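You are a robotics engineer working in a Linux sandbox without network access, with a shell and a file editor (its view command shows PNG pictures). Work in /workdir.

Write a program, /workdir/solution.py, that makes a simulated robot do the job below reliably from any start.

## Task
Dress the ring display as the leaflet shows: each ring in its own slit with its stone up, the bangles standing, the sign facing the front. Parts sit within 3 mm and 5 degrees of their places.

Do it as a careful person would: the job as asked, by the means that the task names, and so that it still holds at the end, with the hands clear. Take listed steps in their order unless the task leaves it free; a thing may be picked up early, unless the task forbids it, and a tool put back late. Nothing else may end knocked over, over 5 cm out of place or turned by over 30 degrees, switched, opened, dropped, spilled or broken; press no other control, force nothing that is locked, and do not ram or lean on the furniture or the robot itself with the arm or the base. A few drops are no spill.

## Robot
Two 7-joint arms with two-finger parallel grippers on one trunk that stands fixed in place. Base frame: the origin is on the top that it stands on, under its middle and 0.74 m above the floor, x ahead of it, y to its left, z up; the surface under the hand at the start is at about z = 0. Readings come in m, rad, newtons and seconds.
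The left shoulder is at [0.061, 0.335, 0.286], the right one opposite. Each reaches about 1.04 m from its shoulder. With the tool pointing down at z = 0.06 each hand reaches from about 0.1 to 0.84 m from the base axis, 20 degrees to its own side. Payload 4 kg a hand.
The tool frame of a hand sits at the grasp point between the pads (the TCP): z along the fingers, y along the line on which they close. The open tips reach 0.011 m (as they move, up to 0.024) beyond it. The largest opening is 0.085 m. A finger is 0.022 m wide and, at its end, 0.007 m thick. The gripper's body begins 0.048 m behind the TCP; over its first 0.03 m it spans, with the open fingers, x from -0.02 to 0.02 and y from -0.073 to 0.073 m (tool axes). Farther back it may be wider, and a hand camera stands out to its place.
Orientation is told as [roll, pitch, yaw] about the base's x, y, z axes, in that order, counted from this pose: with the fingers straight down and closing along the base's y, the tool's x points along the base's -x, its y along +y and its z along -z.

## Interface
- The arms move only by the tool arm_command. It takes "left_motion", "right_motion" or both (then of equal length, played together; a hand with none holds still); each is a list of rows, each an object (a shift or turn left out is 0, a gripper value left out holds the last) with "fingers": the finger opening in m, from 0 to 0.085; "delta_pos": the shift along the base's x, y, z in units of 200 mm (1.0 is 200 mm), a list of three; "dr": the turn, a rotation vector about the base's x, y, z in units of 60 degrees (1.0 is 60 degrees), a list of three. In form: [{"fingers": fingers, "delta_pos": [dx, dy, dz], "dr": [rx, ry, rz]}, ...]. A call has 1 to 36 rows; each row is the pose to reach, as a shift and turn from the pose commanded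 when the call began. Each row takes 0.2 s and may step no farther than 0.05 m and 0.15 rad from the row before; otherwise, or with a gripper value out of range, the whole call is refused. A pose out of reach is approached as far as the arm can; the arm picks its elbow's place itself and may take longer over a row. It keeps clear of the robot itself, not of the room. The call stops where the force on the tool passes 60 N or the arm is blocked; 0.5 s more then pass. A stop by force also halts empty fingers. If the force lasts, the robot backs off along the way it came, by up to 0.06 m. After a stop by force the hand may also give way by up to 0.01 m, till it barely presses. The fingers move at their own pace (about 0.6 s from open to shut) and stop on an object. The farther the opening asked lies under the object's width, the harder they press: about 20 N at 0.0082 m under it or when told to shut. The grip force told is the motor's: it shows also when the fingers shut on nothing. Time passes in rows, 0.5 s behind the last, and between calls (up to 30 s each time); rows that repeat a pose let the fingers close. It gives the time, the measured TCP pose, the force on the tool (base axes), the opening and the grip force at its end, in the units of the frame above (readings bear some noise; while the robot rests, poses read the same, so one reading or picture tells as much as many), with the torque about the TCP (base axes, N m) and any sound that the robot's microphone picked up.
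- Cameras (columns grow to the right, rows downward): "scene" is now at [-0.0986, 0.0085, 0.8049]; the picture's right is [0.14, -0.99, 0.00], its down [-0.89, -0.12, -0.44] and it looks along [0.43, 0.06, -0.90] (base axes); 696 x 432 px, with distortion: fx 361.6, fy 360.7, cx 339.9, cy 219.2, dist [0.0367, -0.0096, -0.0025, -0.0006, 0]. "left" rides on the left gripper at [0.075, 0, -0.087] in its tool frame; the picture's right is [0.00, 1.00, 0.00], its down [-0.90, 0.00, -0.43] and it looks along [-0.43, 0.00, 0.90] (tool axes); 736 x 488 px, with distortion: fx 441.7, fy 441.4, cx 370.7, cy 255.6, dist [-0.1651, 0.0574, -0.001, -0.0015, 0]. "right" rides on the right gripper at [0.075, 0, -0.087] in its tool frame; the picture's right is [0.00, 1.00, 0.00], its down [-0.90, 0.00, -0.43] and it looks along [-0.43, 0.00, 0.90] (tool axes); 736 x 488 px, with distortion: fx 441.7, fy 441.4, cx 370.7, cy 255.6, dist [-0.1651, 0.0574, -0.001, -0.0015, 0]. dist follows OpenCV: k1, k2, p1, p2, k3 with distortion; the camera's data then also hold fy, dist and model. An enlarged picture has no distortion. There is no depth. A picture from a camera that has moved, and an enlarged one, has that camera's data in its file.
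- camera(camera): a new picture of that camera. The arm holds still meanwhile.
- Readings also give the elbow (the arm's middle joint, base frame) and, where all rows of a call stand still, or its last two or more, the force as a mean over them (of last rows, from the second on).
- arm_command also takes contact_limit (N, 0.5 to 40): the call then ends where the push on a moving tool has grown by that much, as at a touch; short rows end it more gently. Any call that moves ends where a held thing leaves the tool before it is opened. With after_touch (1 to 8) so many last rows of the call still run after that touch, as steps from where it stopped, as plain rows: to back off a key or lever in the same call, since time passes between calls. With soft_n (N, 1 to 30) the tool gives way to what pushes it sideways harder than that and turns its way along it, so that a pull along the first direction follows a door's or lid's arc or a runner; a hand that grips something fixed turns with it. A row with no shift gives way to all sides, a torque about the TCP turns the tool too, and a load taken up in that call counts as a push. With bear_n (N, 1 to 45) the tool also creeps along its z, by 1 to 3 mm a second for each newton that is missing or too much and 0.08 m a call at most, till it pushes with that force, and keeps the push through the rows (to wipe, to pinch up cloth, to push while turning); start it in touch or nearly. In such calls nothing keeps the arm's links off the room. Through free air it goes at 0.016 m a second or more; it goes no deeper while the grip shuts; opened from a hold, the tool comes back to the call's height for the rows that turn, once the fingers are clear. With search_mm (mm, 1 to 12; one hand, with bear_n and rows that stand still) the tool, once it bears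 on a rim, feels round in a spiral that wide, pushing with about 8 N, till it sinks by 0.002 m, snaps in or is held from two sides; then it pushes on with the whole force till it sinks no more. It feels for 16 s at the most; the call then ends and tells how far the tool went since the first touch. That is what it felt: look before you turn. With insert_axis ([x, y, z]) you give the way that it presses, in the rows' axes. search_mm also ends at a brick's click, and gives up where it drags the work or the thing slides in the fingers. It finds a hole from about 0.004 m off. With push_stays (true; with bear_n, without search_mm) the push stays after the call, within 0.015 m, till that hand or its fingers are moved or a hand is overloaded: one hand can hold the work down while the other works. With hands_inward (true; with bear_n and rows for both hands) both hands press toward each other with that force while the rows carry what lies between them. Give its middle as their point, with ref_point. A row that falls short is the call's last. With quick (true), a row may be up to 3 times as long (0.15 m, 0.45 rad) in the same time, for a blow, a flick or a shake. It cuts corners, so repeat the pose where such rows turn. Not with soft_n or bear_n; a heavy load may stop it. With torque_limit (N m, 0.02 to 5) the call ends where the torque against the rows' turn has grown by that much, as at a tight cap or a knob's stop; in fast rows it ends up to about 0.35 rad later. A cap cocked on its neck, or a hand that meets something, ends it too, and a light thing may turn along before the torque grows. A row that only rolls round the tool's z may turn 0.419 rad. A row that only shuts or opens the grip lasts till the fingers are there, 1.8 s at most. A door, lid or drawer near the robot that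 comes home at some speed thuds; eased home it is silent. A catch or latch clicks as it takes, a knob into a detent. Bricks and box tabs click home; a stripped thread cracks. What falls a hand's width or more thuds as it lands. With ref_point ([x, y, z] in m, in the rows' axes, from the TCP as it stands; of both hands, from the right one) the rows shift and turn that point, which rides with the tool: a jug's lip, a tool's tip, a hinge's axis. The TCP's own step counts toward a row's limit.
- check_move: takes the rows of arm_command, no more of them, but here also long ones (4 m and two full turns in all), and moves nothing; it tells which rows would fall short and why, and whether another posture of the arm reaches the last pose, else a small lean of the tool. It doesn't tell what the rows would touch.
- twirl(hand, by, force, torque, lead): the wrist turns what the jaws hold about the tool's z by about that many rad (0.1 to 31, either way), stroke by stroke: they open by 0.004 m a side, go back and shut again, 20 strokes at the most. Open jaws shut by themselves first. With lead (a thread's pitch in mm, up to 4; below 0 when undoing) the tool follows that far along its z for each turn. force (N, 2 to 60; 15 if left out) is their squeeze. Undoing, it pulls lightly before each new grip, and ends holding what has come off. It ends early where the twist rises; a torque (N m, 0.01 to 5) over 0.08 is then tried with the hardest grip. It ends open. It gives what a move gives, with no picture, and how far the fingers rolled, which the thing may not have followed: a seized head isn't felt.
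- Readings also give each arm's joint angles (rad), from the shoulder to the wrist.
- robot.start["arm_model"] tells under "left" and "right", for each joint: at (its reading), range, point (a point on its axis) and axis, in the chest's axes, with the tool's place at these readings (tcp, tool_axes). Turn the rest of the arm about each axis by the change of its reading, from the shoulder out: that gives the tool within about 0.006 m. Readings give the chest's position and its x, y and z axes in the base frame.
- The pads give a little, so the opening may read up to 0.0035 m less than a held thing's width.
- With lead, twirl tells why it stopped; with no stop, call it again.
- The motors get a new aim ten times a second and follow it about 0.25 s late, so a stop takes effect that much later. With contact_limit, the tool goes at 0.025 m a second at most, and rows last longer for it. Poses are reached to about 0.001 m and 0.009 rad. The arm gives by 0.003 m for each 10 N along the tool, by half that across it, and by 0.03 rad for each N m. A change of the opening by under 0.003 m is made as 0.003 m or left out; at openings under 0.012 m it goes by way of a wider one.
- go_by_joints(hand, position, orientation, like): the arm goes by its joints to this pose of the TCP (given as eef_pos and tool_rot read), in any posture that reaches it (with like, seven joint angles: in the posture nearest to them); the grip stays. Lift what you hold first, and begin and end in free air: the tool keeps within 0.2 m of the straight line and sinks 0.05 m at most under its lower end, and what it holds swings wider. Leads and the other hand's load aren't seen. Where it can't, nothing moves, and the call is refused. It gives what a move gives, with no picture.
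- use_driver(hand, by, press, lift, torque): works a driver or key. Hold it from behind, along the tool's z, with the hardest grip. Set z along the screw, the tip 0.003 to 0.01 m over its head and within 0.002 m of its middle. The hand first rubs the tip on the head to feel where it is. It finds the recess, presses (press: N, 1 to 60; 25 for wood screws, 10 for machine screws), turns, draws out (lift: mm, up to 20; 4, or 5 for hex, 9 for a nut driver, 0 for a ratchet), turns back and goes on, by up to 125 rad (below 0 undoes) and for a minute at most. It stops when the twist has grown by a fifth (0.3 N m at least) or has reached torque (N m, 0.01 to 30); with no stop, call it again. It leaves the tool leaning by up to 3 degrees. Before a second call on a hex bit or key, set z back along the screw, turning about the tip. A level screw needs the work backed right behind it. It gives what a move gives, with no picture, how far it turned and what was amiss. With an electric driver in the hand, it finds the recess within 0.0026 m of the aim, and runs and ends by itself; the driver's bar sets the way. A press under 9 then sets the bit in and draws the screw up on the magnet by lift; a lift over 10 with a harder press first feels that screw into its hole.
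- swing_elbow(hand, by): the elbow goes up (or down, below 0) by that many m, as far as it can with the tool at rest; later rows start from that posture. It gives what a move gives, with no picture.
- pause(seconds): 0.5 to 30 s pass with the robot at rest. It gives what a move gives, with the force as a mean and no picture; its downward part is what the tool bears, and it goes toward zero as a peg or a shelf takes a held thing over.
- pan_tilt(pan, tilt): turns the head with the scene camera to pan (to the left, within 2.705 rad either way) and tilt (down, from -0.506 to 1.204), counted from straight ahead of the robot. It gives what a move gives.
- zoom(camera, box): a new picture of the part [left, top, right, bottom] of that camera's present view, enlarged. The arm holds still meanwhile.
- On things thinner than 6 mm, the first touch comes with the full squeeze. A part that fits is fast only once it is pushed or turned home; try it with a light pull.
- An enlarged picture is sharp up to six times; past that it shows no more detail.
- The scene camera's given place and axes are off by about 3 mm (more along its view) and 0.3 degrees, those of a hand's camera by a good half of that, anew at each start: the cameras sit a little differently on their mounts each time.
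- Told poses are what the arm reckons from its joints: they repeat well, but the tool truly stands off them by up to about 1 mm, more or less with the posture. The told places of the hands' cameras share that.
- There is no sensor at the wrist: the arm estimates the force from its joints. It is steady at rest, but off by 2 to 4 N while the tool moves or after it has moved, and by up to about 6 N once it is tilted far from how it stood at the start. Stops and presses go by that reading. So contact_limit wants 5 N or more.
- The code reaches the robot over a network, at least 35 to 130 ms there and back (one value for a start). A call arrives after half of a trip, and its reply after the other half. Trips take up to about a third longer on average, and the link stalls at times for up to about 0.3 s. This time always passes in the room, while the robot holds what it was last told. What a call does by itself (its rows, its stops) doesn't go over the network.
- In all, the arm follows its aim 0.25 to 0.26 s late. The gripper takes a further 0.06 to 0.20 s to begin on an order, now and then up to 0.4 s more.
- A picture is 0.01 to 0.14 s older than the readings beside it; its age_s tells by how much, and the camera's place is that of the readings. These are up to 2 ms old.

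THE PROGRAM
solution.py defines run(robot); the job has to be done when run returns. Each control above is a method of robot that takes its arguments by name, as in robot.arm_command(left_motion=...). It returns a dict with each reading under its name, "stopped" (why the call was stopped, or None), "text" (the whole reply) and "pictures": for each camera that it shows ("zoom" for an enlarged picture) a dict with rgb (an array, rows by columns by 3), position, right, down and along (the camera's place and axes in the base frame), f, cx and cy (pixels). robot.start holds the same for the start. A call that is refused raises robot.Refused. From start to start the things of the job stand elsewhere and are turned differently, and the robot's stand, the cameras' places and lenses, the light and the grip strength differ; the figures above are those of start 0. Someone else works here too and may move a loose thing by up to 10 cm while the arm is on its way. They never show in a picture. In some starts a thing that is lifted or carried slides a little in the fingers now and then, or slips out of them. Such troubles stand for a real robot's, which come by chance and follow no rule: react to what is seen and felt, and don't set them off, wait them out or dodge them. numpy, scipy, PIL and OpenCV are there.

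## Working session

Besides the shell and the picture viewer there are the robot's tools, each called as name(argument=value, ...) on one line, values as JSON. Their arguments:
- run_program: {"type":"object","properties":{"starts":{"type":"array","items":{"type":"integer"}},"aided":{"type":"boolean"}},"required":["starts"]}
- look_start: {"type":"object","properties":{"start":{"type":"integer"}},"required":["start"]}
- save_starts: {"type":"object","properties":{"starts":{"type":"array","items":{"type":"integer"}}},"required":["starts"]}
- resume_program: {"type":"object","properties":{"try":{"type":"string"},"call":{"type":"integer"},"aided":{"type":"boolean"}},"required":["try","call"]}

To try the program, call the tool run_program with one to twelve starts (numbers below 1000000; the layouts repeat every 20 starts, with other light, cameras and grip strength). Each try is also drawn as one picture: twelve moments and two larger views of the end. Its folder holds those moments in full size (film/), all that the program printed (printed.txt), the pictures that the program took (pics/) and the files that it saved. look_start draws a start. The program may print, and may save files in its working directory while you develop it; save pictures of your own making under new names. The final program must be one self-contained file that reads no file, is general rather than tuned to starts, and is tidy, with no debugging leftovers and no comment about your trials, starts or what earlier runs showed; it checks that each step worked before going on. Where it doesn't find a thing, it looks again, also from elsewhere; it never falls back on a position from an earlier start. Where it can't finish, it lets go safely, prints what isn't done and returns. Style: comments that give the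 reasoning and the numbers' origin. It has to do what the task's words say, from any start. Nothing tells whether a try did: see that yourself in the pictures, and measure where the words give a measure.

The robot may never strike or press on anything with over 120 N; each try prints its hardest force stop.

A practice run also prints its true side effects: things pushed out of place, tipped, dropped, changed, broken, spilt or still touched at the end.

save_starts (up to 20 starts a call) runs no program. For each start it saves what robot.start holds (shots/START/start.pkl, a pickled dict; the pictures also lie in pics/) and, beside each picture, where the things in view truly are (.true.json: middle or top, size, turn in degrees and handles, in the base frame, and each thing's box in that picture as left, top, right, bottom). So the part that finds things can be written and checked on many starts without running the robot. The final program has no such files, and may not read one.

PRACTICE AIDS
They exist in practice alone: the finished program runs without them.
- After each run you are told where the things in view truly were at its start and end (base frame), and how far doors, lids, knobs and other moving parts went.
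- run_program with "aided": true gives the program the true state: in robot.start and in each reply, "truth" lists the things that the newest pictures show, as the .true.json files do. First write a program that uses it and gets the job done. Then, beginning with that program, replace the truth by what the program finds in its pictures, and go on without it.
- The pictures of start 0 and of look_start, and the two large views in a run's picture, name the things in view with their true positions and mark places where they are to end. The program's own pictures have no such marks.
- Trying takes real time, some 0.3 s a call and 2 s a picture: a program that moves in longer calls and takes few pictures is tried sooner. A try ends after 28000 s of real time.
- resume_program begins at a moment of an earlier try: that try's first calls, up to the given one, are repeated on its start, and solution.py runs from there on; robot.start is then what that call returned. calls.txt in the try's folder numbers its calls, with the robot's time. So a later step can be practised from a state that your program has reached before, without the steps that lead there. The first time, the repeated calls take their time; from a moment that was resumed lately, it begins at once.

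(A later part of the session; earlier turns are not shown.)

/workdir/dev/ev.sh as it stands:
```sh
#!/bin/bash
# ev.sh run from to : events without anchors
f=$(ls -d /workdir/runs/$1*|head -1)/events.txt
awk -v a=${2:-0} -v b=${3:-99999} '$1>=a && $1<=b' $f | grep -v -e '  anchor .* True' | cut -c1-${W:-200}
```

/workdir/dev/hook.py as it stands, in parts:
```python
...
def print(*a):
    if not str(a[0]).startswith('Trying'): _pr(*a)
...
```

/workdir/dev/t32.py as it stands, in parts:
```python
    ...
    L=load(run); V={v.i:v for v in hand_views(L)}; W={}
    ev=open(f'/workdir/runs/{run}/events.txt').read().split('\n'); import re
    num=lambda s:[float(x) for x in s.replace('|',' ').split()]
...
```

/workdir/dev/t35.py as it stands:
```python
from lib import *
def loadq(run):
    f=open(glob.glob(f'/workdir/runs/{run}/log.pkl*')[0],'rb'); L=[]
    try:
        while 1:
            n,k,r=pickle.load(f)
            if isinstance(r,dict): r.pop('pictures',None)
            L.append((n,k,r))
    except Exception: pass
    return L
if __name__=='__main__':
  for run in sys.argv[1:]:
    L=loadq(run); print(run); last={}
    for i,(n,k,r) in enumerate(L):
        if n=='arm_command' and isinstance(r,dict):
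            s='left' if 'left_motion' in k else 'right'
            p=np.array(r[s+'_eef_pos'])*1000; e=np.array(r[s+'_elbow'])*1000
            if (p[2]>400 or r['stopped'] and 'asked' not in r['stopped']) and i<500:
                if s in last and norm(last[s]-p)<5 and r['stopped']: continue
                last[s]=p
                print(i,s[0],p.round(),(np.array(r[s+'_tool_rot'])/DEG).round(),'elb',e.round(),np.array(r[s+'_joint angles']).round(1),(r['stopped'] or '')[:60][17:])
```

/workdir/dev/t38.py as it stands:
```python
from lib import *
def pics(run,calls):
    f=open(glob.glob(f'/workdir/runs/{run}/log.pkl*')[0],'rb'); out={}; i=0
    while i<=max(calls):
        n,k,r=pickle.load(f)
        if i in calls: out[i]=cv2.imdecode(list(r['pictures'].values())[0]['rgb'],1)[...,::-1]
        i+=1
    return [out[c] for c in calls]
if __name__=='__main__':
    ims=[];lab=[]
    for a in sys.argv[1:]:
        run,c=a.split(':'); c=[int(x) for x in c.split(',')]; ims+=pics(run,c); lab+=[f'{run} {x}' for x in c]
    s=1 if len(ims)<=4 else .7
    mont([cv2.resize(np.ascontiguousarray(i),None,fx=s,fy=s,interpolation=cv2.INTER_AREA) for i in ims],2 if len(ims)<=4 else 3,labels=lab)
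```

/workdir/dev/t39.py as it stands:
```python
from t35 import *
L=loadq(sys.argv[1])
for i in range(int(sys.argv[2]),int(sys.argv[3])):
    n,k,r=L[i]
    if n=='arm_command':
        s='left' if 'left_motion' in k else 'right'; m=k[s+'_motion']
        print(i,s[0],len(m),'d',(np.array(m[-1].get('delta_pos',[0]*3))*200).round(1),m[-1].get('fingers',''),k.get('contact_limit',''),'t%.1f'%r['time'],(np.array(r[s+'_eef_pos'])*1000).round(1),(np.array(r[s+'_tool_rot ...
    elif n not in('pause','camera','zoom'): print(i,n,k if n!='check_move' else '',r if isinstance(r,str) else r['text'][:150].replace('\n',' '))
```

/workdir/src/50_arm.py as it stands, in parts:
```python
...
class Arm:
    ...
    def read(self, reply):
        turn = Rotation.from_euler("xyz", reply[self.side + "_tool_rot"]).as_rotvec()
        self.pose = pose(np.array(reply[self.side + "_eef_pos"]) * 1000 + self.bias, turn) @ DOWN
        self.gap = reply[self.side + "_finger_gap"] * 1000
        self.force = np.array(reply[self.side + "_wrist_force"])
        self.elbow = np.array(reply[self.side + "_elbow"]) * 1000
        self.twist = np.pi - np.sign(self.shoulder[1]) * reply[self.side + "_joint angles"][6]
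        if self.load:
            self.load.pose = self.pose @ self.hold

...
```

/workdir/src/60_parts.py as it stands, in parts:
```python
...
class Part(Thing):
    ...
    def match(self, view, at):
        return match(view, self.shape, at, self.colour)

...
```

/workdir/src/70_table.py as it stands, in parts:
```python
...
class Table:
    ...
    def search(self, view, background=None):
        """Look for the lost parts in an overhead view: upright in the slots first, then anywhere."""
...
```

```bash
cd /workdir && W=230 dev/ev.sh 024_start40 400 720
```

```text
 400  482.3   swing  [0.073, 0.0258, 0.5759]
 403  484.3   see blue ring (195.0 -251.4 25.5|-1.8 -0.1 -0.3) q0.39 c1.35 s0.12 / *q0.39 c1.36 s0.12 m0.76  T [ 191 -250   29] tilt 1
 405  487.8   grasp gap 12.5 err (-0.7 0.0 0.1|0.2 0.1 -0.0)
 407  490.1 PUT blue ring (195.8 -250.9 54.6|-1.6 -0.1 -0.3) left w12 c0.0 tool (190.1 -249.9 89.1|1.6 0.2 179.7) -> (293.4 14.1 77.5|0.1 0.3 0.1) 
 416  501.5   load d (-0.5 -0.2 -1.0|-2.7 0.3 -0.1) *q0.28 c0.83 s-0.02 / q0.29 c0.84 s-0.02 off (1.1 -0.7 20.4|-2.9 0.3 -0.0)T [284  16  66] tilt 1
 416  501.5   host d (0.2 0.1 0.0|-0.0 -0.0 0.0) q0.51 c0.71 s0.15
 418  505.6   release off (0.3 0.3 0.2|-0.1 0.3 -0.1) F [-0.1 -0.4  0.3]
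 422  508.8   host d (-0.9 0.0 -0.0|-0.0 0.0 0.2) q0.49 c0.74 s0.13
 422  508.8   see blue ring (287.0 14.5 42.2|-2.9 1.2 -0.0) q0.51 c0.67 s0.14 / q0.51 c0.68 s0.14 m0.80 DONE off (0.1 0.2 0.0|-3.0 1.0 -0.4) T [285  15  46] tilt 3
 422  508.8 TAKE block (394.8 -321.4 20.3|-0.2 -0.3 136.9) left w58 c2.8 tool (377.6 -305.4 40.9|-0.2 11.7 136.8) -> (233.5 -69.2 52.5|0.0 12.0 -179.6) 
 424  510.8   swing  [0.2211, 0.2189, 0.6579]
 429  518.5   anchor left False q0.42 c0.10 s0.01 bias [ 2.  -0.9  0.5]
 429  518.5   see block (392.3 -322.1 21.8|0.3 -0.0 136.0) q0.65 c0.86 s0.30 / *q0.65 c0.78 s0.27 m0.95  T [ 390 -321   22] tilt 0
 433  521.2   see block (392.4 -322.1 21.5|0.4 0.1 136.0) q0.67 c1.55 s0.57 / *q0.67 c1.55 s0.57 m0.96  T [ 390 -321   22] tilt 0
 435  525.7   grasp gap 58.1 err (-0.3 -0.0 0.4|0.3 -0.0 -0.1)
 437  528.0 PUT block (393.1 -321.8 57.6|0.2 0.1 136.1) left w58 c0.0 tool (375.9 -305.2 77.5|0.2 12.0 136.1) -> (233.2 -69.2 52.1|-0.0 12.0 -179.6) 
 444  534.5   load d (0.1 -0.1 -0.2|-0.1 -0.3 0.2) *q0.49 c0.69 s0.13 / q0.49 c0.69 s0.13 / q0.49 c0.69 s0.13 off (-0.8 0.5 16.3|-0.1 -0.3 0.1)T [255 -69  50] tilt 0
 446  538.9   touch F [0.8 0.3 1.5] off (-0.1 0.1 -0.1|0.0 0.0 0.1)
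 446  538.9   release off (-0.1 0.1 -0.1|0.0 0.0 0.1) F [0.8 0.3 1.5]
 450  542.1   see block (257.4 -69.3 32.0|0.0 -0.0 0.5) q0.55 c0.78 s0.19 / q0.54 c0.78 s0.18 m0.55 DONE off (0.3 -0.2 -0.1|0.0 -0.0 0.2) T [254 -68  33] tilt 0
 450  542.1 TAKE gold bangle (372.7 -204.8 44.2|0.0 0.2 0.5) left w6 c0.0 tool (372.9 -204.8 85.4|0.2 -0.0 90.5) -> (241.4 -69.4 104.4|-0.0 -0.0 90.5) 
 452  544.5   swing  [0.075, 0.0981, 0.637]
 457  551.4   see gold bangle (372.8 -205.5 44.2|-0.0 0.4 0.2) q0.60 c0.56 s0.16 / *q0.61 c0.56 s0.17 m0.68  T [ 369 -205   45] tilt 0
 461  553.8   see gold bangle (373.0 -205.4 43.7|-0.0 0.5 0.3) q0.56 c1.29 s0.33 / *q0.55 c1.29 s0.31 m0.73  T [ 369 -205   45] tilt 0
 463  557.9   grasp gap 5.7 err (0.4 0.2 -0.1|-0.2 -0.1 0.3)
 465  560.2 PUT gold bangle (372.5 -204.7 75.8|-0.0 0.7 0.0) left w6 c0.0 tool (373.0 -205.1 117.0|0.7 -0.1 90.0) -> (241.4 -69.8 104.5|-0.0 -0.1 90.5) 
 472  566.2   load d (1.4 14.4 -4.0|-4.0 -0.6 -1.3) q0.29 c0.72 s-0.02 / q0.34 c0.62 s-0.00 / *q0.35 c0.67 s0.03 off (0.9 12.2 21.8|0.0 -0.6 -1.2)T [238 -69  89] tilt 1
 472  566.2   host d (0.3 0.2 -0.0|0.0 0.0 -0.1) q0.48 c0.83 s0.15
 472  566.2 TROUBLE the gold bangle has slid in the fingers
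 472  566.2 PUT gold bangle (242.2 -55.6 84.0|-4.3 -0.8 -0.7) left w6 c0.0 tool (240.9 -70.2 129.3|-0.1 0.1 90.6) -> (241.2 -87.1 107.3|0.5 -4.2 91.7) 
 479  571.4   load d (0.1 2.0 1.6|2.5 0.2 -0.4) *q0.35 c0.65 s0.02 / q0.36 c0.65 s0.04 off (0.6 2.4 25.9|0.0 0.0 -0.5)T [238 -83  91] tilt 3
 479  571.4   host d (0.0 -0.1 -0.0|-0.0 0.0 -0.0) q0.49 c0.72 s0.14
 481  575.5   touch F [ 1.   1.1 -0.8] off (-0.1 -0.5 9.2|0.0 0.1 0.1)
 482  576.8 TROUBLE the gold bangle did not go in
 482  576.8 PUT gold bangle (242.3 -69.4 87.6|0.1 -0.1 0.5) left w6 c0.0 tool (241.7 -87.5 130.9|0.4 -1.7 92.1) -> (241.1 -87.3 106.6|0.4 -1.6 92.1) 
 489  580.9   load d (0.1 0.4 0.1|0.5 0.2 -0.4) *q0.36 c0.63 s0.03 / q0.35 c0.67 s0.03 off (0.2 0.2 25.1|-0.0 0.1 -0.3)T [238 -85  91] tilt 1
 489  580.9   host d (-0.1 -0.1 -0.0|-0.0 0.0 0.1) q0.48 c0.71 s0.12
 491  585.0   touch F [-0.5  1.6  2.1] off (-0.5 -0.3 9.6|0.0 0.2 0.0)
 492  586.1 TROUBLE the gold bangle did not go in
 492  586.1 PUT gold bangle (241.4 -69.6 87.8|-0.0 0.1 0.5) left w6 c0.0 tool (240.9 -87.7 131.1|0.4 -1.1 92.6) -> (241.0 -87.6 106.6|0.3 -1.1 92.6) 
 499  590.3   load d (-0.0 0.2 0.1|0.2 -0.0 0.1) *q0.35 c0.64 s0.03 / q0.35 c0.65 s0.03 / q0.34 c0.65 s0.03 off (0.1 0.6 24.2|-0.0 -0.3 0.2)T [238 -85  90] tilt 1
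 499  590.3   host d (0.0 -0.1 -0.0|-0.0 0.0 0.0) q0.49 c0.69 s0.13
 501  594.4   touch F [0.  2.  0.3] off (-0.0 0.1 9.4|-0.0 -0.2 0.2)
 502  595.5 TROUBLE the gold bangle did not go in
 502  595.5 PUT gold bangle (241.5 -69.4 87.7|0.1 0.2 0.7) left w6 c0.0 tool (241.2 -87.6 131.0|0.5 -1.1 92.7) -> (241.0 -87.7 106.6|0.3 -0.9 92.5) 
 509  599.7   load d (0.0 -0.1 -0.1|0.1 -0.0 0.0) *q0.35 c0.65 s0.03 / q0.35 c0.67 s0.03 off (0.2 0.5 24.4|0.0 0.2 0.2)T [238 -85  90] tilt 1
 509  599.7   host d (-0.1 -0.1 0.0|-0.0 0.0 0.1) q0.47 c0.70 s0.12
 511  603.6   touch F [1.3 1.1 0.9] off (-0.0 -0.0 9.5|0.0 -0.4 -0.1)
 512  604.8 TROUBLE the gold bangle did not go in
 512  604.8 SET DOWN
 515  611.0   touch F [ 2.5  0.1 -0.7] 
 515  611.0   release  F [ 2.5  0.1 -0.7]
 517  613.4   lose gold bangle q0.35 c0.67 v0.01 / q0.47 c0.70 v0.52
 530  621.7 SURVEY (270.6 -1.0 24.1|0.0 0.0 0.4) gold bangle (317.8 228.8 37.9|0.0 0.4 3.0)
 530  621.7 TAKE gold bangle (317.8 228.8 37.9|0.0 0.4 3.0) right w6 c0.0 tool (318.1 228.8 79.1|-0.4 0.0 -87.0) -> (241.5 -69.7 104.4|0.0 0.0 -89.3) 
 536  636.6   anchor right False q0.42 c0.04 s0.01 bias [ 1.7 -1.2  0. ]
 536  636.6   see gold bangle (317.8 227.1 36.5|0.0 -0.0 2.3) *q0.58 c0.81 s0.22 m0.78  T [316 229  40] tilt 8
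 540  639.2   see gold bangle (317.5 227.4 37.8|0.0 -0.1 2.4) *q0.48 c1.78 s0.32 m0.88  T [316 229  40] tilt 8
 542  642.8   grasp gap 5.7 err (-0.6 0.8 -0.5|0.1 0.1 0.1)
 544  645.1 PUT gold bangle (317.4 228.2 74.2|0.0 0.1 2.3) right w6 c0.0 tool (317.6 227.6 115.8|-0.1 0.1 -87.7) -> (241.5 -70.3 104.9|0.0 0.1 -89.3) 
 551  651.5   load d (-0.6 0.5 -0.7|1.1 0.5 -0.2) *q0.36 c0.72 s0.01 / q0.38 c0.72 s0.02 off (1.0 1.4 23.7|-0.0 0.5 -0.1)T [240 -68  90] tilt 8
 551  651.5   host d (-0.2 0.3 0.0|0.0 -0.0 -0.3) q0.52 c0.82 s0.18
 553  656.5   release off (0.5 0.1 -2.3|-0.0 -0.2 0.1) F [ 0.1 -0.5  5.1]
 557  659.6   host d (0.3 -0.1 0.0|0.0 0.0 0.1) q0.54 c0.84 s0.20
 557  659.6   see gold bangle (242.1 -70.0 63.4|-0.0 -1.2 2.0) q0.39 c0.71 s0.06 / q0.39 c0.73 s0.05 m0.89 DONE off (0.6 -0.5 0.2|-0.0 -1.2 1.4) T [239 -69  64] tilt 7
 557  659.6 TAKE silver bangle (334.8 -205.1 44.3|0.0 0.6 0.7) right w6 c0.0 tool (335.2 -205.1 85.4|-0.6 0.0 -89.3) -> (273.5 -69.2 104.4|0.0 0.0 -89.5) 
 562  663.6   see silver bangle (334.9 -205.0 44.2|0.0 0.3 0.4) q0.59 c0.51 s0.15 / *q0.61 c0.51 s0.15 m0.62  T [ 331 -205   45] tilt 0
 566  666.1   see silver bangle (335.5 -205.9 41.1|-0.0 0.6 0.0) *q0.56 c1.26 s0.29 / q0.52 c1.25 s0.20 m0.78  T [ 331 -205   45] tilt 0
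 568  670.4   grasp gap 5.7 err (-0.0 -0.2 0.1|-0.1 -0.2 -0.1)
 570  672.7 PUT silver bangle (335.8 -205.7 75.2|0.1 0.4 0.1) right w6 c0.0 tool (336.1 -205.8 116.2|-0.4 -0.1 -89.9) -> (273.5 -69.2 104.3|0.0 -0.2 -89.5) 
 577  677.5   load d (0.4 -4.2 -0.1|41.2 0.0 0.9) q0.27 c0.74 s-0.04 / q0.29 c0.71 s-0.02 / *q0.29 c0.70 s-0.02 off (-0.8 13.3 21.3|0.0 0.4 0.6)T [269 -68  92] tilt 1
 577  677.5   host d (0.1 0.0 0.0|0.0 -0.0 0.1) q0.43 c0.83 s0.10
 577  677.5 TROUBLE the silver bangle has slid in the fingers
 577  677.5 PUT silver bangle (272.7 -73.2 88.1|41.1 -0.1 1.3) right w6 c0.0 tool (272.2 -69.0 129.2|0.2 -0.3 -89.6) -> (273.2 -61.4 103.8|0.1 -5.4 -90.3) 
 584  682.9   load d (-0.5 3.8 0.4|-28.8 -0.9 -0.6) q0.33 c0.67 s0.01 / q0.32 c0.74 s0.01 / *q0.38 c0.65 s0.03 off (-0.2 6.3 26.8|0.0 -0.5 -1.1)T [270 -64  92] tilt 6
 584  682.9   host d (0.1 -0.3 0.0|-0.0 0.0 0.0) q0.44 c0.82 s0.11
 584  682.9 TROUBLE the silver bangle has slid in the fingers
 584  682.9 PUT silver bangle (273.4 -66.3 90.6|7.3 -0.4 -0.5) right w6 c0.0 tool (273.5 -61.4 128.6|0.1 -5.3 -90.4) -> (274.0 -67.6 101.5|-0.2 -0.6 -89.3) 
 591  688.1   load d (0.1 0.3 0.0|0.2 0.1 0.5) *q0.37 c0.63 s0.04 / q0.37 c0.63 s0.04 off (0.4 5.6 24.1|0.0 0.1 0.4)T [271 -67  84] tilt 1
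 591  688.1   host d (-0.0 0.2 0.0|0.0 0.0 -0.0) q0.46 c0.82 s0.13
 593  692.5   touch F [ 0.  -0.8  1.9] off (-0.2 0.7 5.3|-0.0 0.0 -0.0)
 594  693.9 TROUBLE the silver bangle did not go in
 594  693.9 PUT silver bangle (274.0 -69.0 87.4|12.1 0.0 0.5) right w6 c0.0 tool (274.1 -67.4 125.6|-0.3 -0.7 -89.9) -> (273.8 -67.7 101.4|-0.2 -0.8 -89.8) 
 601  698.0   load d (0.3 2.7 -2.4|2.8 -0.6 0.5) *q0.42 c0.67 s0.05 / q0.43 c0.65 s0.08 off (0.3 9.0 21.2|-0.0 -0.5 0.4)T [270 -67  84] tilt 1
 601  698.0   host d (-0.4 -0.0 0.0|0.0 0.0 -0.2) q0.45 c0.82 s0.12
 603  702.8   touch F [-0.1  1.4  3.3] off (0.5 1.7 3.1|-0.0 0.0 -0.1)
 604  704.4 TROUBLE the silver bangle did not go in
 604  704.4 PUT silver bangle (273.2 -69.6 87.2|12.1 0.0 0.3) right w6 c0.0 tool (273.5 -69.3 127.2|-0.9 -3.5 -90.4) -> (273.5 -68.9 103.2|-0.9 -3.6 -90.3) 
 611  708.5   load d (-0.1 -0.2 -0.2|-0.0 0.3 0.0) *q0.35 c0.64 s0.03 / q0.36 c0.65 s0.04 off (-0.1 5.2 23.2|-0.0 0.3 -0.1)T [270 -70  85] tilt 4
 611  708.5   host d (-0.5 -0.2 0.0|0.0 -0.0 -0.2) q0.43 c0.86 s0.11
 613  713.3   touch F [ 0.8 -1.7  1.1] off (0.3 0.9 4.0|-0.0 -0.2 0.2)
 614  714.9 TROUBLE the silver bangle did not go in
 614  714.9 SET DOWN
 617  721.1   touch F [-0.5 -0.9  3. ] 
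 617  721.1   release  F [-0.5 -0.9  3. ]
 619  723.2   lose silver bangle q0.36 c0.65 v0.37 / q0.43 c0.86 v0.64
 633  732.6   lose sign q0.62 c0.73 v0.87 / q0.65 c0.70 v0.89
 633  732.6 SURVEY (270.6 -1.0 24.1|0.0 0.0 0.4) silver bangle (317.3 249.6 37.7|-0.0 0.8 -0.4); sign (386.0 39.5 47.1|-0.9 7.4 -3.6)
 633  732.6 TAKE silver bangle (317.3 249.6 37.7|-0.0 0.8 -0.4) right w6 c0.0 tool (317.9 249.6 78.8|-0.8 -0.0 -90.4) -> (272.8 -69.6 104.4|0.0 0.0 -89.8) 
 640  748.4   anchor right False q0.53 c0.05 s0.01 bias [ 3.1 -0.5  0.1]
 640  748.4   see silver bangle (319.3 247.2 35.0|0.0 0.2 0.1) *q0.59 c0.85 s0.24 m0.82  T [315 250  40] tilt 8
 644  750.8   see silver bangle (318.6 247.9 39.0|0.0 -0.3 -0.1) *q0.51 c1.82 s0.33 m0.89  T [315 250  40] tilt 8
 646  754.2   grasp gap 6.1 err (-0.3 -0.2 -0.4|0.1 -0.2 -0.0)
 648  756.6 PUT silver bangle (317.7 247.2 74.4|0.0 -0.1 -0.1) right w6 c0.0 tool (317.7 246.9 115.9|0.1 -0.2 -90.1) -> (272.8 -69.9 104.8|0.0 -0.2 -89.8) 
 655  762.9   load d (-0.1 -0.2 0.2|-0.2 0.1 -0.2) *q0.40 c0.70 s0.07 / q0.41 c0.69 s0.07 off (0.5 -0.3 24.4|-0.0 0.0 -0.1)T [270 -67  89] tilt 8
 655  762.9   host d (-0.4 0.1 0.0|0.0 -0.0 -0.3) q0.43 c0.84 s0.11
 657  768.0   touch F [-0.4  0.2  0.7] off (0.3 -0.3 0.5|0.0 0.0 0.2)
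 657  768.0   release off (0.3 -0.3 0.5|0.0 0.0 0.2) F [-0.4  0.2  0.7]
 661  771.4   host d (0.2 0.3 0.0|0.0 0.0 -0.1) q0.41 c0.86 s0.09
 661  771.4   see silver bangle (273.1 -68.3 63.0|0.0 0.7 0.8) q0.37 c0.73 s0.04 / q0.37 c0.74 s0.03 m0.89 DONE off (0.4 0.8 -0.2|0.0 0.8 0.9) T [270 -69  64] tilt 4
 661  771.4 TAKE sign (386.0 39.5 47.1|-0.9 7.4 -3.6) right w3 c0.0 tool (391.6 39.8 90.6|-7.4 -0.9 -93.5) -> (323.0 -68.7 106.4|0.0 0.0 -89.6) 
 666  776.1   see sign (389.1 39.1 48.2|-1.2 5.5 -0.2) *q0.51 c0.58 s0.12 / q0.29 c0.32 s-0.00 m0.84  T [386  40  47] tilt 6
 668  778.1   swing  [0.2662, -0.1769, 0.6191]
 671  780.0   see sign (388.9 39.1 46.2|-0.4 6.1 -0.2) *q0.57 c0.99 s0.26 / q0.35 c1.01 s-0.00 m0.81  T [386  40  47] tilt 6
 673  784.9   grasp gap 3.0 err (0.5 0.0 0.1|-0.0 0.3 0.0)
 675  787.2 PUT sign (388.9 38.6 81.8|-0.4 6.2 -0.3) right w3 c0.0 tool (393.6 39.4 125.2|-6.2 -0.1 -90.3) -> (323.0 -68.2 106.3|0.0 0.3 -89.6) 
 682  792.0   load d (-0.3 0.4 0.4|0.5 -0.1 -0.4) *q0.62 c0.32 s0.10 / q0.59 c0.33 s0.09 off (0.3 0.8 22.7|0.5 0.0 -0.1)T [321 -67  86] tilt 0
 684  797.0   touch F [-0.5 -0.2  1.7] off (0.1 0.4 0.1|-0.1 0.1 -0.2)
 684  797.0   release off (0.1 0.4 0.1|-0.1 0.1 -0.2) F [-0.5 -0.2  1.7]
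 688  800.4   see sign (322.6 -68.4 62.7|-0.1 0.4 0.6) q0.65 c0.41 s0.14 / q0.67 c0.40 s0.14 m0.78 DONE off (-0.4 0.2 0.1|-0.1 0.4 0.2) T [320 -68  64] tilt 0
 701  809.5 SURVEY (270.6 -1.0 24.1|0.0 0.0 0.4) 
 701  809.5 END real 1076 cpu 103
```

```bash
cd /workdir && W=200 dev/ev.sh 024_start42 280 345
```

```text
 283  375.2   load d (-0.1 3.2 0.7|12.8 1.7 -1.8) *q0.50 c0.73 s0.10 / q0.49 c0.71 s0.10 off (0.6 3.0 21.9|12.8 1.8 -1.6)T [283 131  69] tilt 15
 283  375.2   host d (0.2 -0.0 0.0|-0.0 -0.0 0.0) q0.61 c0.73 s0.22
 283  375.2 TROUBLE the pearl ring has slid in the fingers
 283  375.2 PUT pearl ring (281.3 131.6 64.1|12.8 1.6 178.3) left w9 c0.0 tool (286.1 134.9 101.0|0.0 0.3 0.2) -> (287.8 129.8 79.5|12.8 1.6 2.2) 
 290  380.8   load d (0.5 0.3 0.7|1.0 0.5 0.1) *q0.52 c0.76 s0.16 / q0.54 c0.72 s0.17 off (0.7 0.7 22.3|1.1 0.6 0.1)T [284 133  69] tilt 2
 290  380.8   host d (0.0 -0.0 0.0|0.0 -0.0 0.1) q0.59 c0.74 s0.21
 292  385.1   release off (-0.1 0.2 0.6|0.0 -0.0 0.1) F [-0.5 -1.5  1.9]
 296  388.4   host d (-0.0 -0.0 0.0|0.0 -0.0 0.2) q0.51 c0.77 s0.16
 296  388.4   see pearl ring (282.0 134.9 42.2|-3.7 0.2 0.3) q0.61 c0.62 s0.19 / q0.59 c0.64 s0.18 m0.99 DONE off (0.0 0.2 0.0|-3.7 -0.0 0.0) T [284 134  47] tilt 5
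 296  388.4 TAKE black ring (216.6 -133.5 25.4|-0.4 1.9 0.4) left w12 c0.0 tool (212.8 -133.3 60.1|0.4 -1.9 -179.6) -> (215.9 67.1 78.5|-0.0 -0.4 180.0) 
 302  398.6   see black ring (217.0 -133.9 25.6|-0.9 0.8 0.1) q0.41 c0.60 s0.06 / *q0.35 c0.67 s0.03 m0.47  T [ 219 -135   29] tilt 1
 306  401.4   see black ring (216.9 -133.9 25.7|-1.4 0.1 -0.3) q0.35 c1.35 s0.07 / *q0.35 c1.35 s0.07 m0.94  T [ 219 -135   29] tilt 1
 308  404.9   grasp gap 12.4 err (-0.0 -0.1 0.1|0.1 -0.2 -0.1)
 310  407.1 PUT black ring (216.8 -133.8 55.2|-1.4 0.1 -0.3) left w12 c0.0 tool (211.9 -132.9 89.7|1.4 -0.2 179.7) -> (215.8 67.1 78.4|-0.0 -0.6 180.0) 
 317  413.1   load d (0.4 -0.6 0.3|-1.9 -1.0 -0.3) *q0.29 c0.83 s-0.02 / q0.28 c0.84 s-0.02 off (0.2 -0.7 21.1|-1.9 -1.1 -0.2)T [223  66  67] tilt 1
 317  413.1   host d (-0.1 -0.1 -0.0|0.0 0.0 -0.1) q0.73 c0.79 s0.34
 319  417.4   release off (0.3 -0.4 1.3|-0.2 -0.2 -0.2) F [ 0.  -1.5  1. ]
 323  420.9   host d (0.5 -0.1 0.0|-0.0 0.0 0.3) q0.67 c0.79 s0.29
 323  420.9   see black ring (220.9 66.6 43.1|85.8 1.2 0.5) q0.27 c0.70 s-0.02 / *q0.34 c0.62 s0.01 m0.08 off (-0.1 -0.2 0.1|85.8 0.9 0.2) T [223  68  44] tilt 69
 323  420.9 TROUBLE no grip or no way for the black ring
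 323  420.9 TROUBLE no grip or no way for the black ring
 323  420.9 TROUBLE no grip or no way for the black ring
 323  420.9 TROUBLE no grip or no way for the black ring
 323  420.9 TROUBLE no grip or no way for the black ring
 323  420.9 TROUBLE no grip or no way for the black ring
 323  420.9 TAKE purple ring (244.9 -198.9 25.6|-2.5 0.9 0.8) left w12 c0.0 tool (240.5 -197.4 60.2|2.5 -0.9 -179.2) -> (247.2 66.9 78.3|0.0 0.4 0.2) 
 328  426.3   see purple ring (245.1 -198.9 25.6|-1.9 0.2 -0.2) q0.42 c0.66 s0.08 / *q0.41 c0.69 s0.07 m0.49  T [ 247 -200   29] tilt 1
 332  429.3   see purple ring (245.2 -198.8 25.6|-1.7 -0.1 -0.2) q0.42 c1.37 s0.17 / *q0.41 c1.38 s0.15 m0.49  T [ 247 -200   29] tilt 1
 334  433.8   grasp gap 12.4 err (-0.4 -0.0 -0.6|-0.0 0.1 -0.0)
 336  437.0 PUT purple ring (245.2 -198.9 54.0|-1.7 -0.1 -0.2) left w12 c0.0 tool (239.7 -197.9 89.2|1.7 0.2 179.8) -> (247.6 66.9 78.9|0.0 0.5 0.2) 
 344  447.2   load d (0.1 -0.8 0.4|-2.5 0.2 0.0) *q0.37 c0.83 s0.05 / q0.39 c0.81 s0.07 off (0.6 -1.1 21.9|-2.5 0.1 -0.3)T [244  67  68] tilt 3
 344  447.2   host d (-0.7 0.0 -0.0|-0.0 -0.0 0.1) q0.56 c0.52 s0.13
```

```bash
cd /workdir/dev && python t38.py 024_start40:472,577 024_start42:317,323 && python t39.py 024_start42 316 323
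```

```text
318 l 2 d [ 0.2 -0.6 -8.4]   t415.0 [218.4  65.   89.7] [  -1.9   -1.4 -179.9] gap 12.4 34.7 [0.8 0.1 1.6] [ 1.3  0.4  0.4  2.2 -0.3  0.6 -0.7] 
319 l 9 d [ -0.1   0.2 -12.2]  6 t417.4 [218.2  65.5  78.8] [  -1.8   -1.4 -179.9] gap 12.0 34.6 [ 0.  -1.5  1. ] [ 1.3  0.4  0.4  2.2 -0.3  0.5 -0.7] 
320 l 1 d [0 0 0] 0.025  t418.6 [218.3  65.4  78.8] [  -1.8   -1.4 -179.9] gap 24.8 0.1 [-0.1 -1.6  1.1] [ 1.3  0.4  0.4  2.2 -0.3  0.5 -0.7] 
321 l 3 d [ 0.8 -1.  30. ]   t419.8 [219.4  64.8 108. ] [  -1.8   -1.4 -179.9] gap 24.8 0.0 [-1.  -1.  -1.7] [ 1.4  0.4  0.4  2.2 -0.3  0.6 -0.7] 
```

View /workdir/v/a.png

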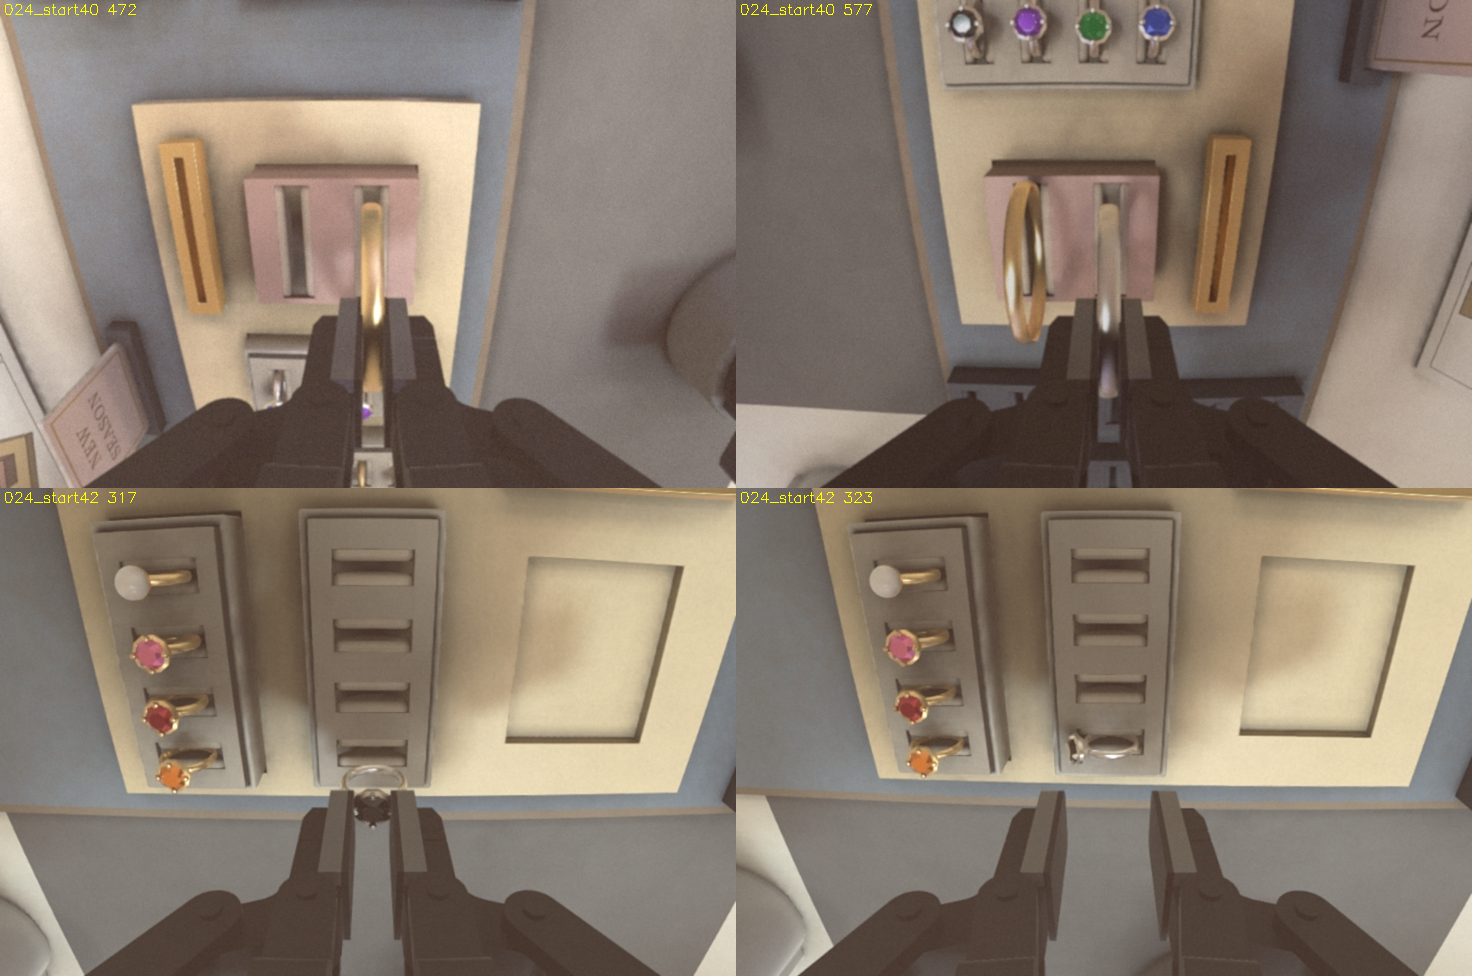

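```bash
cd /workdir && cat > dev/t40.py <<'E'
from t35 import *
import re
for run in sys.argv[1:]:
    L=loadq(run); ev=open(glob.glob(f'/workdir/runs/{run}/events.txt')[0]).read().split('\n')
    name=None
    for i,l in enumerate(ev):
        m=re.match(r'\s*(\d+)\s+[\d.]+ PUT (.*?) \(',l)
        if m: name=m.group(2); side='left' if ' left ' in l else 'right'
        if 'grasp gap' in l: g0=l.split()[4]
        if 'load d' in l:
            c=int(l.split()[0]); d=re.search(r'load d (\(.*?\))',l).group(1)
            gaps=[]; 
            for j in range(c-1,c+4):
                n,k,r=L[j]
                if n in('arm_command','pause') and isinstance(r,dict) and not 'fingers' in str(k): gaps.append('%.1f'%(1000*r[side+'_finger_gap']))
            nxt=[x for x in ev[i+1:i+7] if 'TROUBLE' in x or ' see ' in x][:1]
            res=nxt and (nxt[0][12:60] if 'TROUBLE' in nxt[0] else re.sub(r'.*m[\d.]+ ','',nxt[0]))
            print(run[-7:],c,name,g0,' '.join(gaps),d,res)
E
cd dev && python t40.py 024_start40 024_start41 024_start42 | grep -v bangle | cut -c1-170
```

```text
start40 58 frame 45.2 45.2 45.2 45.2 (-0.1 -0.0 -0.1|-0.5 0.1 0.3) DONE off (-0.1 0.1 0.0|-0.0 -0.0 0.3) T [254  83  30] tilt 0
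start40 116 frame 45.2 45.2 45.2 45.2 (0.3 -0.0 0.4|-0.1 -0.0 0.0) TROUBLE the frame is not where it was
start40 161 pad 39.1 39.1 39.1 39.1 (-0.1 -0.0 -0.4|0.4 0.3 0.5) DONE off (-0.3 0.2 0.5|-0.1 0.7 -0.3) T [254  83  33] tilt 0
start40 187 pad 39.1 39.1 39.1 39.1 (-0.2 0.0 -3.3|0.0 0.1 0.3) DONE off (0.1 -0.3 0.2|-0.0 0.2 0.1) T [254  15  33] tilt 0
start40 213 orange ring 12.5 12.5 12.5 12.5 (0.7 -0.2 0.5|-0.6 -0.5 -0.4) DONE off (-0.1 -0.2 0.0|1.5 -1.3 -0.3) T [222  83  46] tilt 1
start40 240 red ring 12.5 12.5 12.5 12.5 (-0.5 -0.1 -0.5|-0.4 0.0 0.6) DONE off (-0.1 0.3 0.0|-1.5 -0.4 0.4) T [243  83  46] tilt 2
start40 270 pink ring 12.5 12.5 12.5 12.5 (-0.2 -0.4 -0.7|-2.3 -0.2 0.2) DONE off (-0.0 -0.1 0.1|1.3 0.5 1.0) T [264  83  46] tilt 1
start40 301 pearl ring 9.9 9.9 9.9 9.9 (-0.5 0.6 -1.2|1.6 0.4 1.4) DONE off (-0.0 0.0 -0.0|-3.7 0.2 -0.1) T [284  84  47] tilt 3
start40 329 black ring 12.5 12.5 12.5 12.5 (0.8 0.0 0.9|0.6 -0.3 0.4) DONE off (-0.3 -0.0 0.1|-2.5 -1.6 0.6) T [221  16  46] tilt 2
start40 357 purple ring 12.5 12.5 12.5 12.5 (-0.5 -0.9 -1.0|-3.1 0.4 1.8) DONE off (0.1 0.1 0.1|-2.9 0.1 0.7) T [243  16  46] tilt 3
start40 386 green ring 12.5 12.5 12.5 12.5 (0.1 -0.6 0.5|-1.3 0.5 1.9) DONE off (0.3 0.2 0.1|1.1 1.2 0.2) T [264  15  46] tilt 0
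start40 416 blue ring 12.5 12.5 12.5 12.5 (-0.5 -0.2 -1.0|-2.7 0.3 -0.1) DONE off (0.1 0.2 0.0|-3.0 1.0 -0.4) T [285  15  46] tilt 3
start40 444 block 58.1 58.1 58.1 58.1 (0.1 -0.1 -0.2|-0.1 -0.3 0.2) DONE off (0.3 -0.2 -0.1|0.0 -0.0 0.2) T [254 -68  33] tilt 0
start40 682 sign 3.0 2.7 2.7 2.7 (-0.3 0.4 0.4|0.5 -0.1 -0.4) DONE off (-0.4 0.2 0.1|-0.1 0.4 0.2) T [320 -68  64] tilt 0
start41 62 frame 45.3 45.3 45.3 45.3 (-0.1 0.0 -0.0|-0.4 0.5 0.3) DONE off (-0.3 0.4 0.1|-0.1 0.0 -0.3) T [254 -17  30] tilt 0
start41 89 frame 45.0 45.0 45.0 45.0 (-0.0 -0.1 0.1|-0.1 -0.0 -0.1) DONE off (-0.0 -0.1 0.0|-0.1 0.0 0.1) T [254 -84  30] tilt 0
start41 116 pad 39.1 39.1 39.1 39.1 (0.2 0.1 -0.2|0.0 -0.2 0.1) DONE off (-0.5 -0.2 0.2|0.0 0.2 0.2) T [254 -17  33] tilt 0
start41 142 pad 39.1 39.1 39.1 39.1 (-0.2 0.0 0.2|0.2 0.1 -0.2) DONE off (0.4 0.0 0.2|-0.0 0.2 0.0) T [254 -84  33] tilt 0
start41 172 orange ring 12.4 12.4 12.4 12.4 (-0.3 -0.5 -0.1|-1.9 2.5 -0.7) DONE off (-0.2 -0.2 0.0|0.4 -0.5 -0.2) T [222 -17  46] tilt 0
start41 204 red ring 12.4 12.4 12.4 12.4 (-0.2 -0.5 -0.3|0.1 0.2 0.8) DONE off (0.3 0.0 0.2|3.5 0.4 0.7) T [243 -17  46] tilt 3
start41 239 pink ring 12.4 12.4 12.4 12.4 (-0.1 -0.1 -0.1|-1.5 0.5 1.0) DONE off (0.3 -0.0 0.2|2.8 0.5 -0.8) T [264 -17  46] tilt 2
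start41 294 pearl ring 9.9 9.9 9.9 9.9 (0.4 0.2 0.1|0.6 -0.2 1.9) DONE off (0.4 -0.1 0.2|1.3 0.8 0.6) T [285 -17  47] tilt 1
start41 328 black ring 12.4 12.4 12.4 12.4 (0.0 -0.1 1.0|0.5 -0.1 -0.7) off (0.2 -0.0 0.1|-5.7 1.6 0.2) T [221 -84  46] tilt 6
start41 355 black ring 12.4 12.4 12.4 12.4 (0.3 0.1 0.1|1.6 -0.3 -0.4) off (0.3 0.0 0.1|-4.8 1.6 0.1) T [221 -84  46] tilt 4
start41 388 purple ring 12.4 12.1 12.1 12.1 (-0.2 -1.9 0.7|-6.0 -1.2 -1.1) DONE off (0.2 0.2 0.2|-3.3 0.8 0.4) T [243 -84  46] tilt 3
start41 416 green ring 12.4 12.4 12.4 12.4 (-0.0 -0.7 0.2|-4.1 -0.1 0.9) DONE off (0.1 0.2 0.1|0.0 0.4 0.0) T [264 -84  46] tilt 0
start41 445 blue ring 12.4 12.1 12.1 12.1 (-0.2 -3.8 0.8|-15.5 0.6 1.3) TROUBLE the blue ring has slid in the fingers
start41 452 blue ring 12.4 12.1 12.1 12.1 (0.0 0.4 -0.1|0.1 0.2 2.3) DONE off (-0.1 -0.1 -0.0|3.4 0.8 0.4) T [284 -84  46] tilt 3
start41 482 block 58.0 58.0 58.0 58.0 (0.1 0.1 -0.1|0.5 -0.6 0.1) DONE off (0.4 0.1 -0.1|-0.0 -0.0 -0.0) T [ 254 -168   33] tilt 0
start41 631 sign 2.8 2.8 2.8 2.8 (0.1 -0.2 0.2|-0.4 -0.2 -0.1) DONE off (0.9 -0.6 0.1|0.0 2.1 0.1) T [ 321 -169   64] tilt 2
start42 58 frame 44.7 44.7 44.7 44.7 (-0.0 -0.1 -0.2|-0.2 -0.2 0.0) DONE off (-0.6 0.1 -0.0|-0.1 0.0 0.3) T [254 133  30] tilt 0
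start42 84 frame 44.7 44.7 44.7 44.7 (-0.1 -0.1 -0.0|-0.1 0.1 0.0) DONE off (-0.4 -0.1 -0.0|-0.1 -0.0 0.2) T [254  66  30] tilt 0
start42 113 pad 39.3 39.3 39.3 39.3 (-0.2 -0.0 -2.1|0.0 -0.4 -0.0) DONE off (-0.7 0.2 0.2|-0.0 0.2 -0.1) T [253 133  33] tilt 0
start42 166 pad 39.3 39.3 39.3 39.3 (0.1 0.1 -0.2|0.1 -0.0 -0.1) DONE off (-0.6 -0.2 0.7|0.1 0.4 0.3) T [254  66  33] tilt 0
start42 196 orange ring 12.4 12.4 12.4 12.4 (-0.1 -0.7 0.2|-1.9 0.9 0.0) DONE off (-0.3 0.3 0.1|-0.5 -0.8 0.1) T [221 134  46] tilt 1
start42 223 red ring 12.4 12.4 12.4 12.4 (0.1 -0.4 0.5|-0.9 0.1 0.3) DONE off (0.2 0.3 0.1|-0.5 0.9 -0.1) T [243 134  46] tilt 1
start42 253 pink ring 12.4 12.4 12.4 12.4 (0.3 -0.9 0.5|-3.7 -0.8 0.6) DONE off (0.1 -0.2 0.1|1.7 0.5 0.5) T [263 133  46] tilt 2
start42 283 pearl ring 9.2 9.2 9.2 9.2 (-0.1 3.2 0.7|12.8 1.7 -1.8) TROUBLE the pearl ring has slid in the fingers
start42 290 pearl ring 9.2 9.2 9.2 9.2 (0.5 0.3 0.7|1.0 0.5 0.1) DONE off (0.0 0.2 0.0|-3.7 -0.0 0.0) T [284 134  47] tilt 5
start42 317 black ring 12.4 12.4 12.4 12.0 (0.4 -0.6 0.3|-1.9 -1.0 -0.3) off (-0.1 -0.2 0.1|85.8 0.9 0.2) T [223  68  44] tilt 69
start42 344 purple ring 12.4 12.4 12.4 12.4 (0.1 -0.8 0.4|-2.5 0.2 0.0) DONE off (0.0 -0.1 0.1|4.0 0.0 0.7) T [244  66  46] tilt 4
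start42 375 green ring 12.4 12.4 12.4 12.4 (0.3 0.2 0.4|1.6 0.2 0.4) DONE off (0.1 0.3 0.1|-2.9 0.1 -0.1) T [265  66  46] tilt 3
start42 405 blue ring 12.4 12.4 12.4 12.4 (0.5 -0.4 0.4|-2.2 0.0 0.0) DONE off (0.3 0.1 0.2|-0.6 0.5 0.0) T [287  66  46] tilt 0
start42 433 block 69.9 69.9 69.9 69.9 (0.1 -0.1 0.2|-0.2 0.2 -0.4) DONE off (-0.3 -0.2 0.0|-0.1 -0.0 0.1) T [254 -18  33] tilt 0
start42 511 sign 2.7 2.7 2.7 2.7 (-0.1 -0.1 -0.6|0.0 -0.1 0.2) off (2.9 0.3 -0.4|0.4 5.0 0.3) T [323 -18  63] tilt 5
start42 537 sign 2.7 2.7 2.7 2.7 (-0.1 0.1 -0.2|0.1 -0.1 0.3) TROUBLE the sign is not where it was
start42 578 sign 2.7 2.7 2.7 2.7 (-0.1 -0.2 0.3|-0.1 0.0 0.3) DONE off (0.1 -0.2 -0.0|0.0 -0.1 0.1) T [320 -18  64] tilt 0
```

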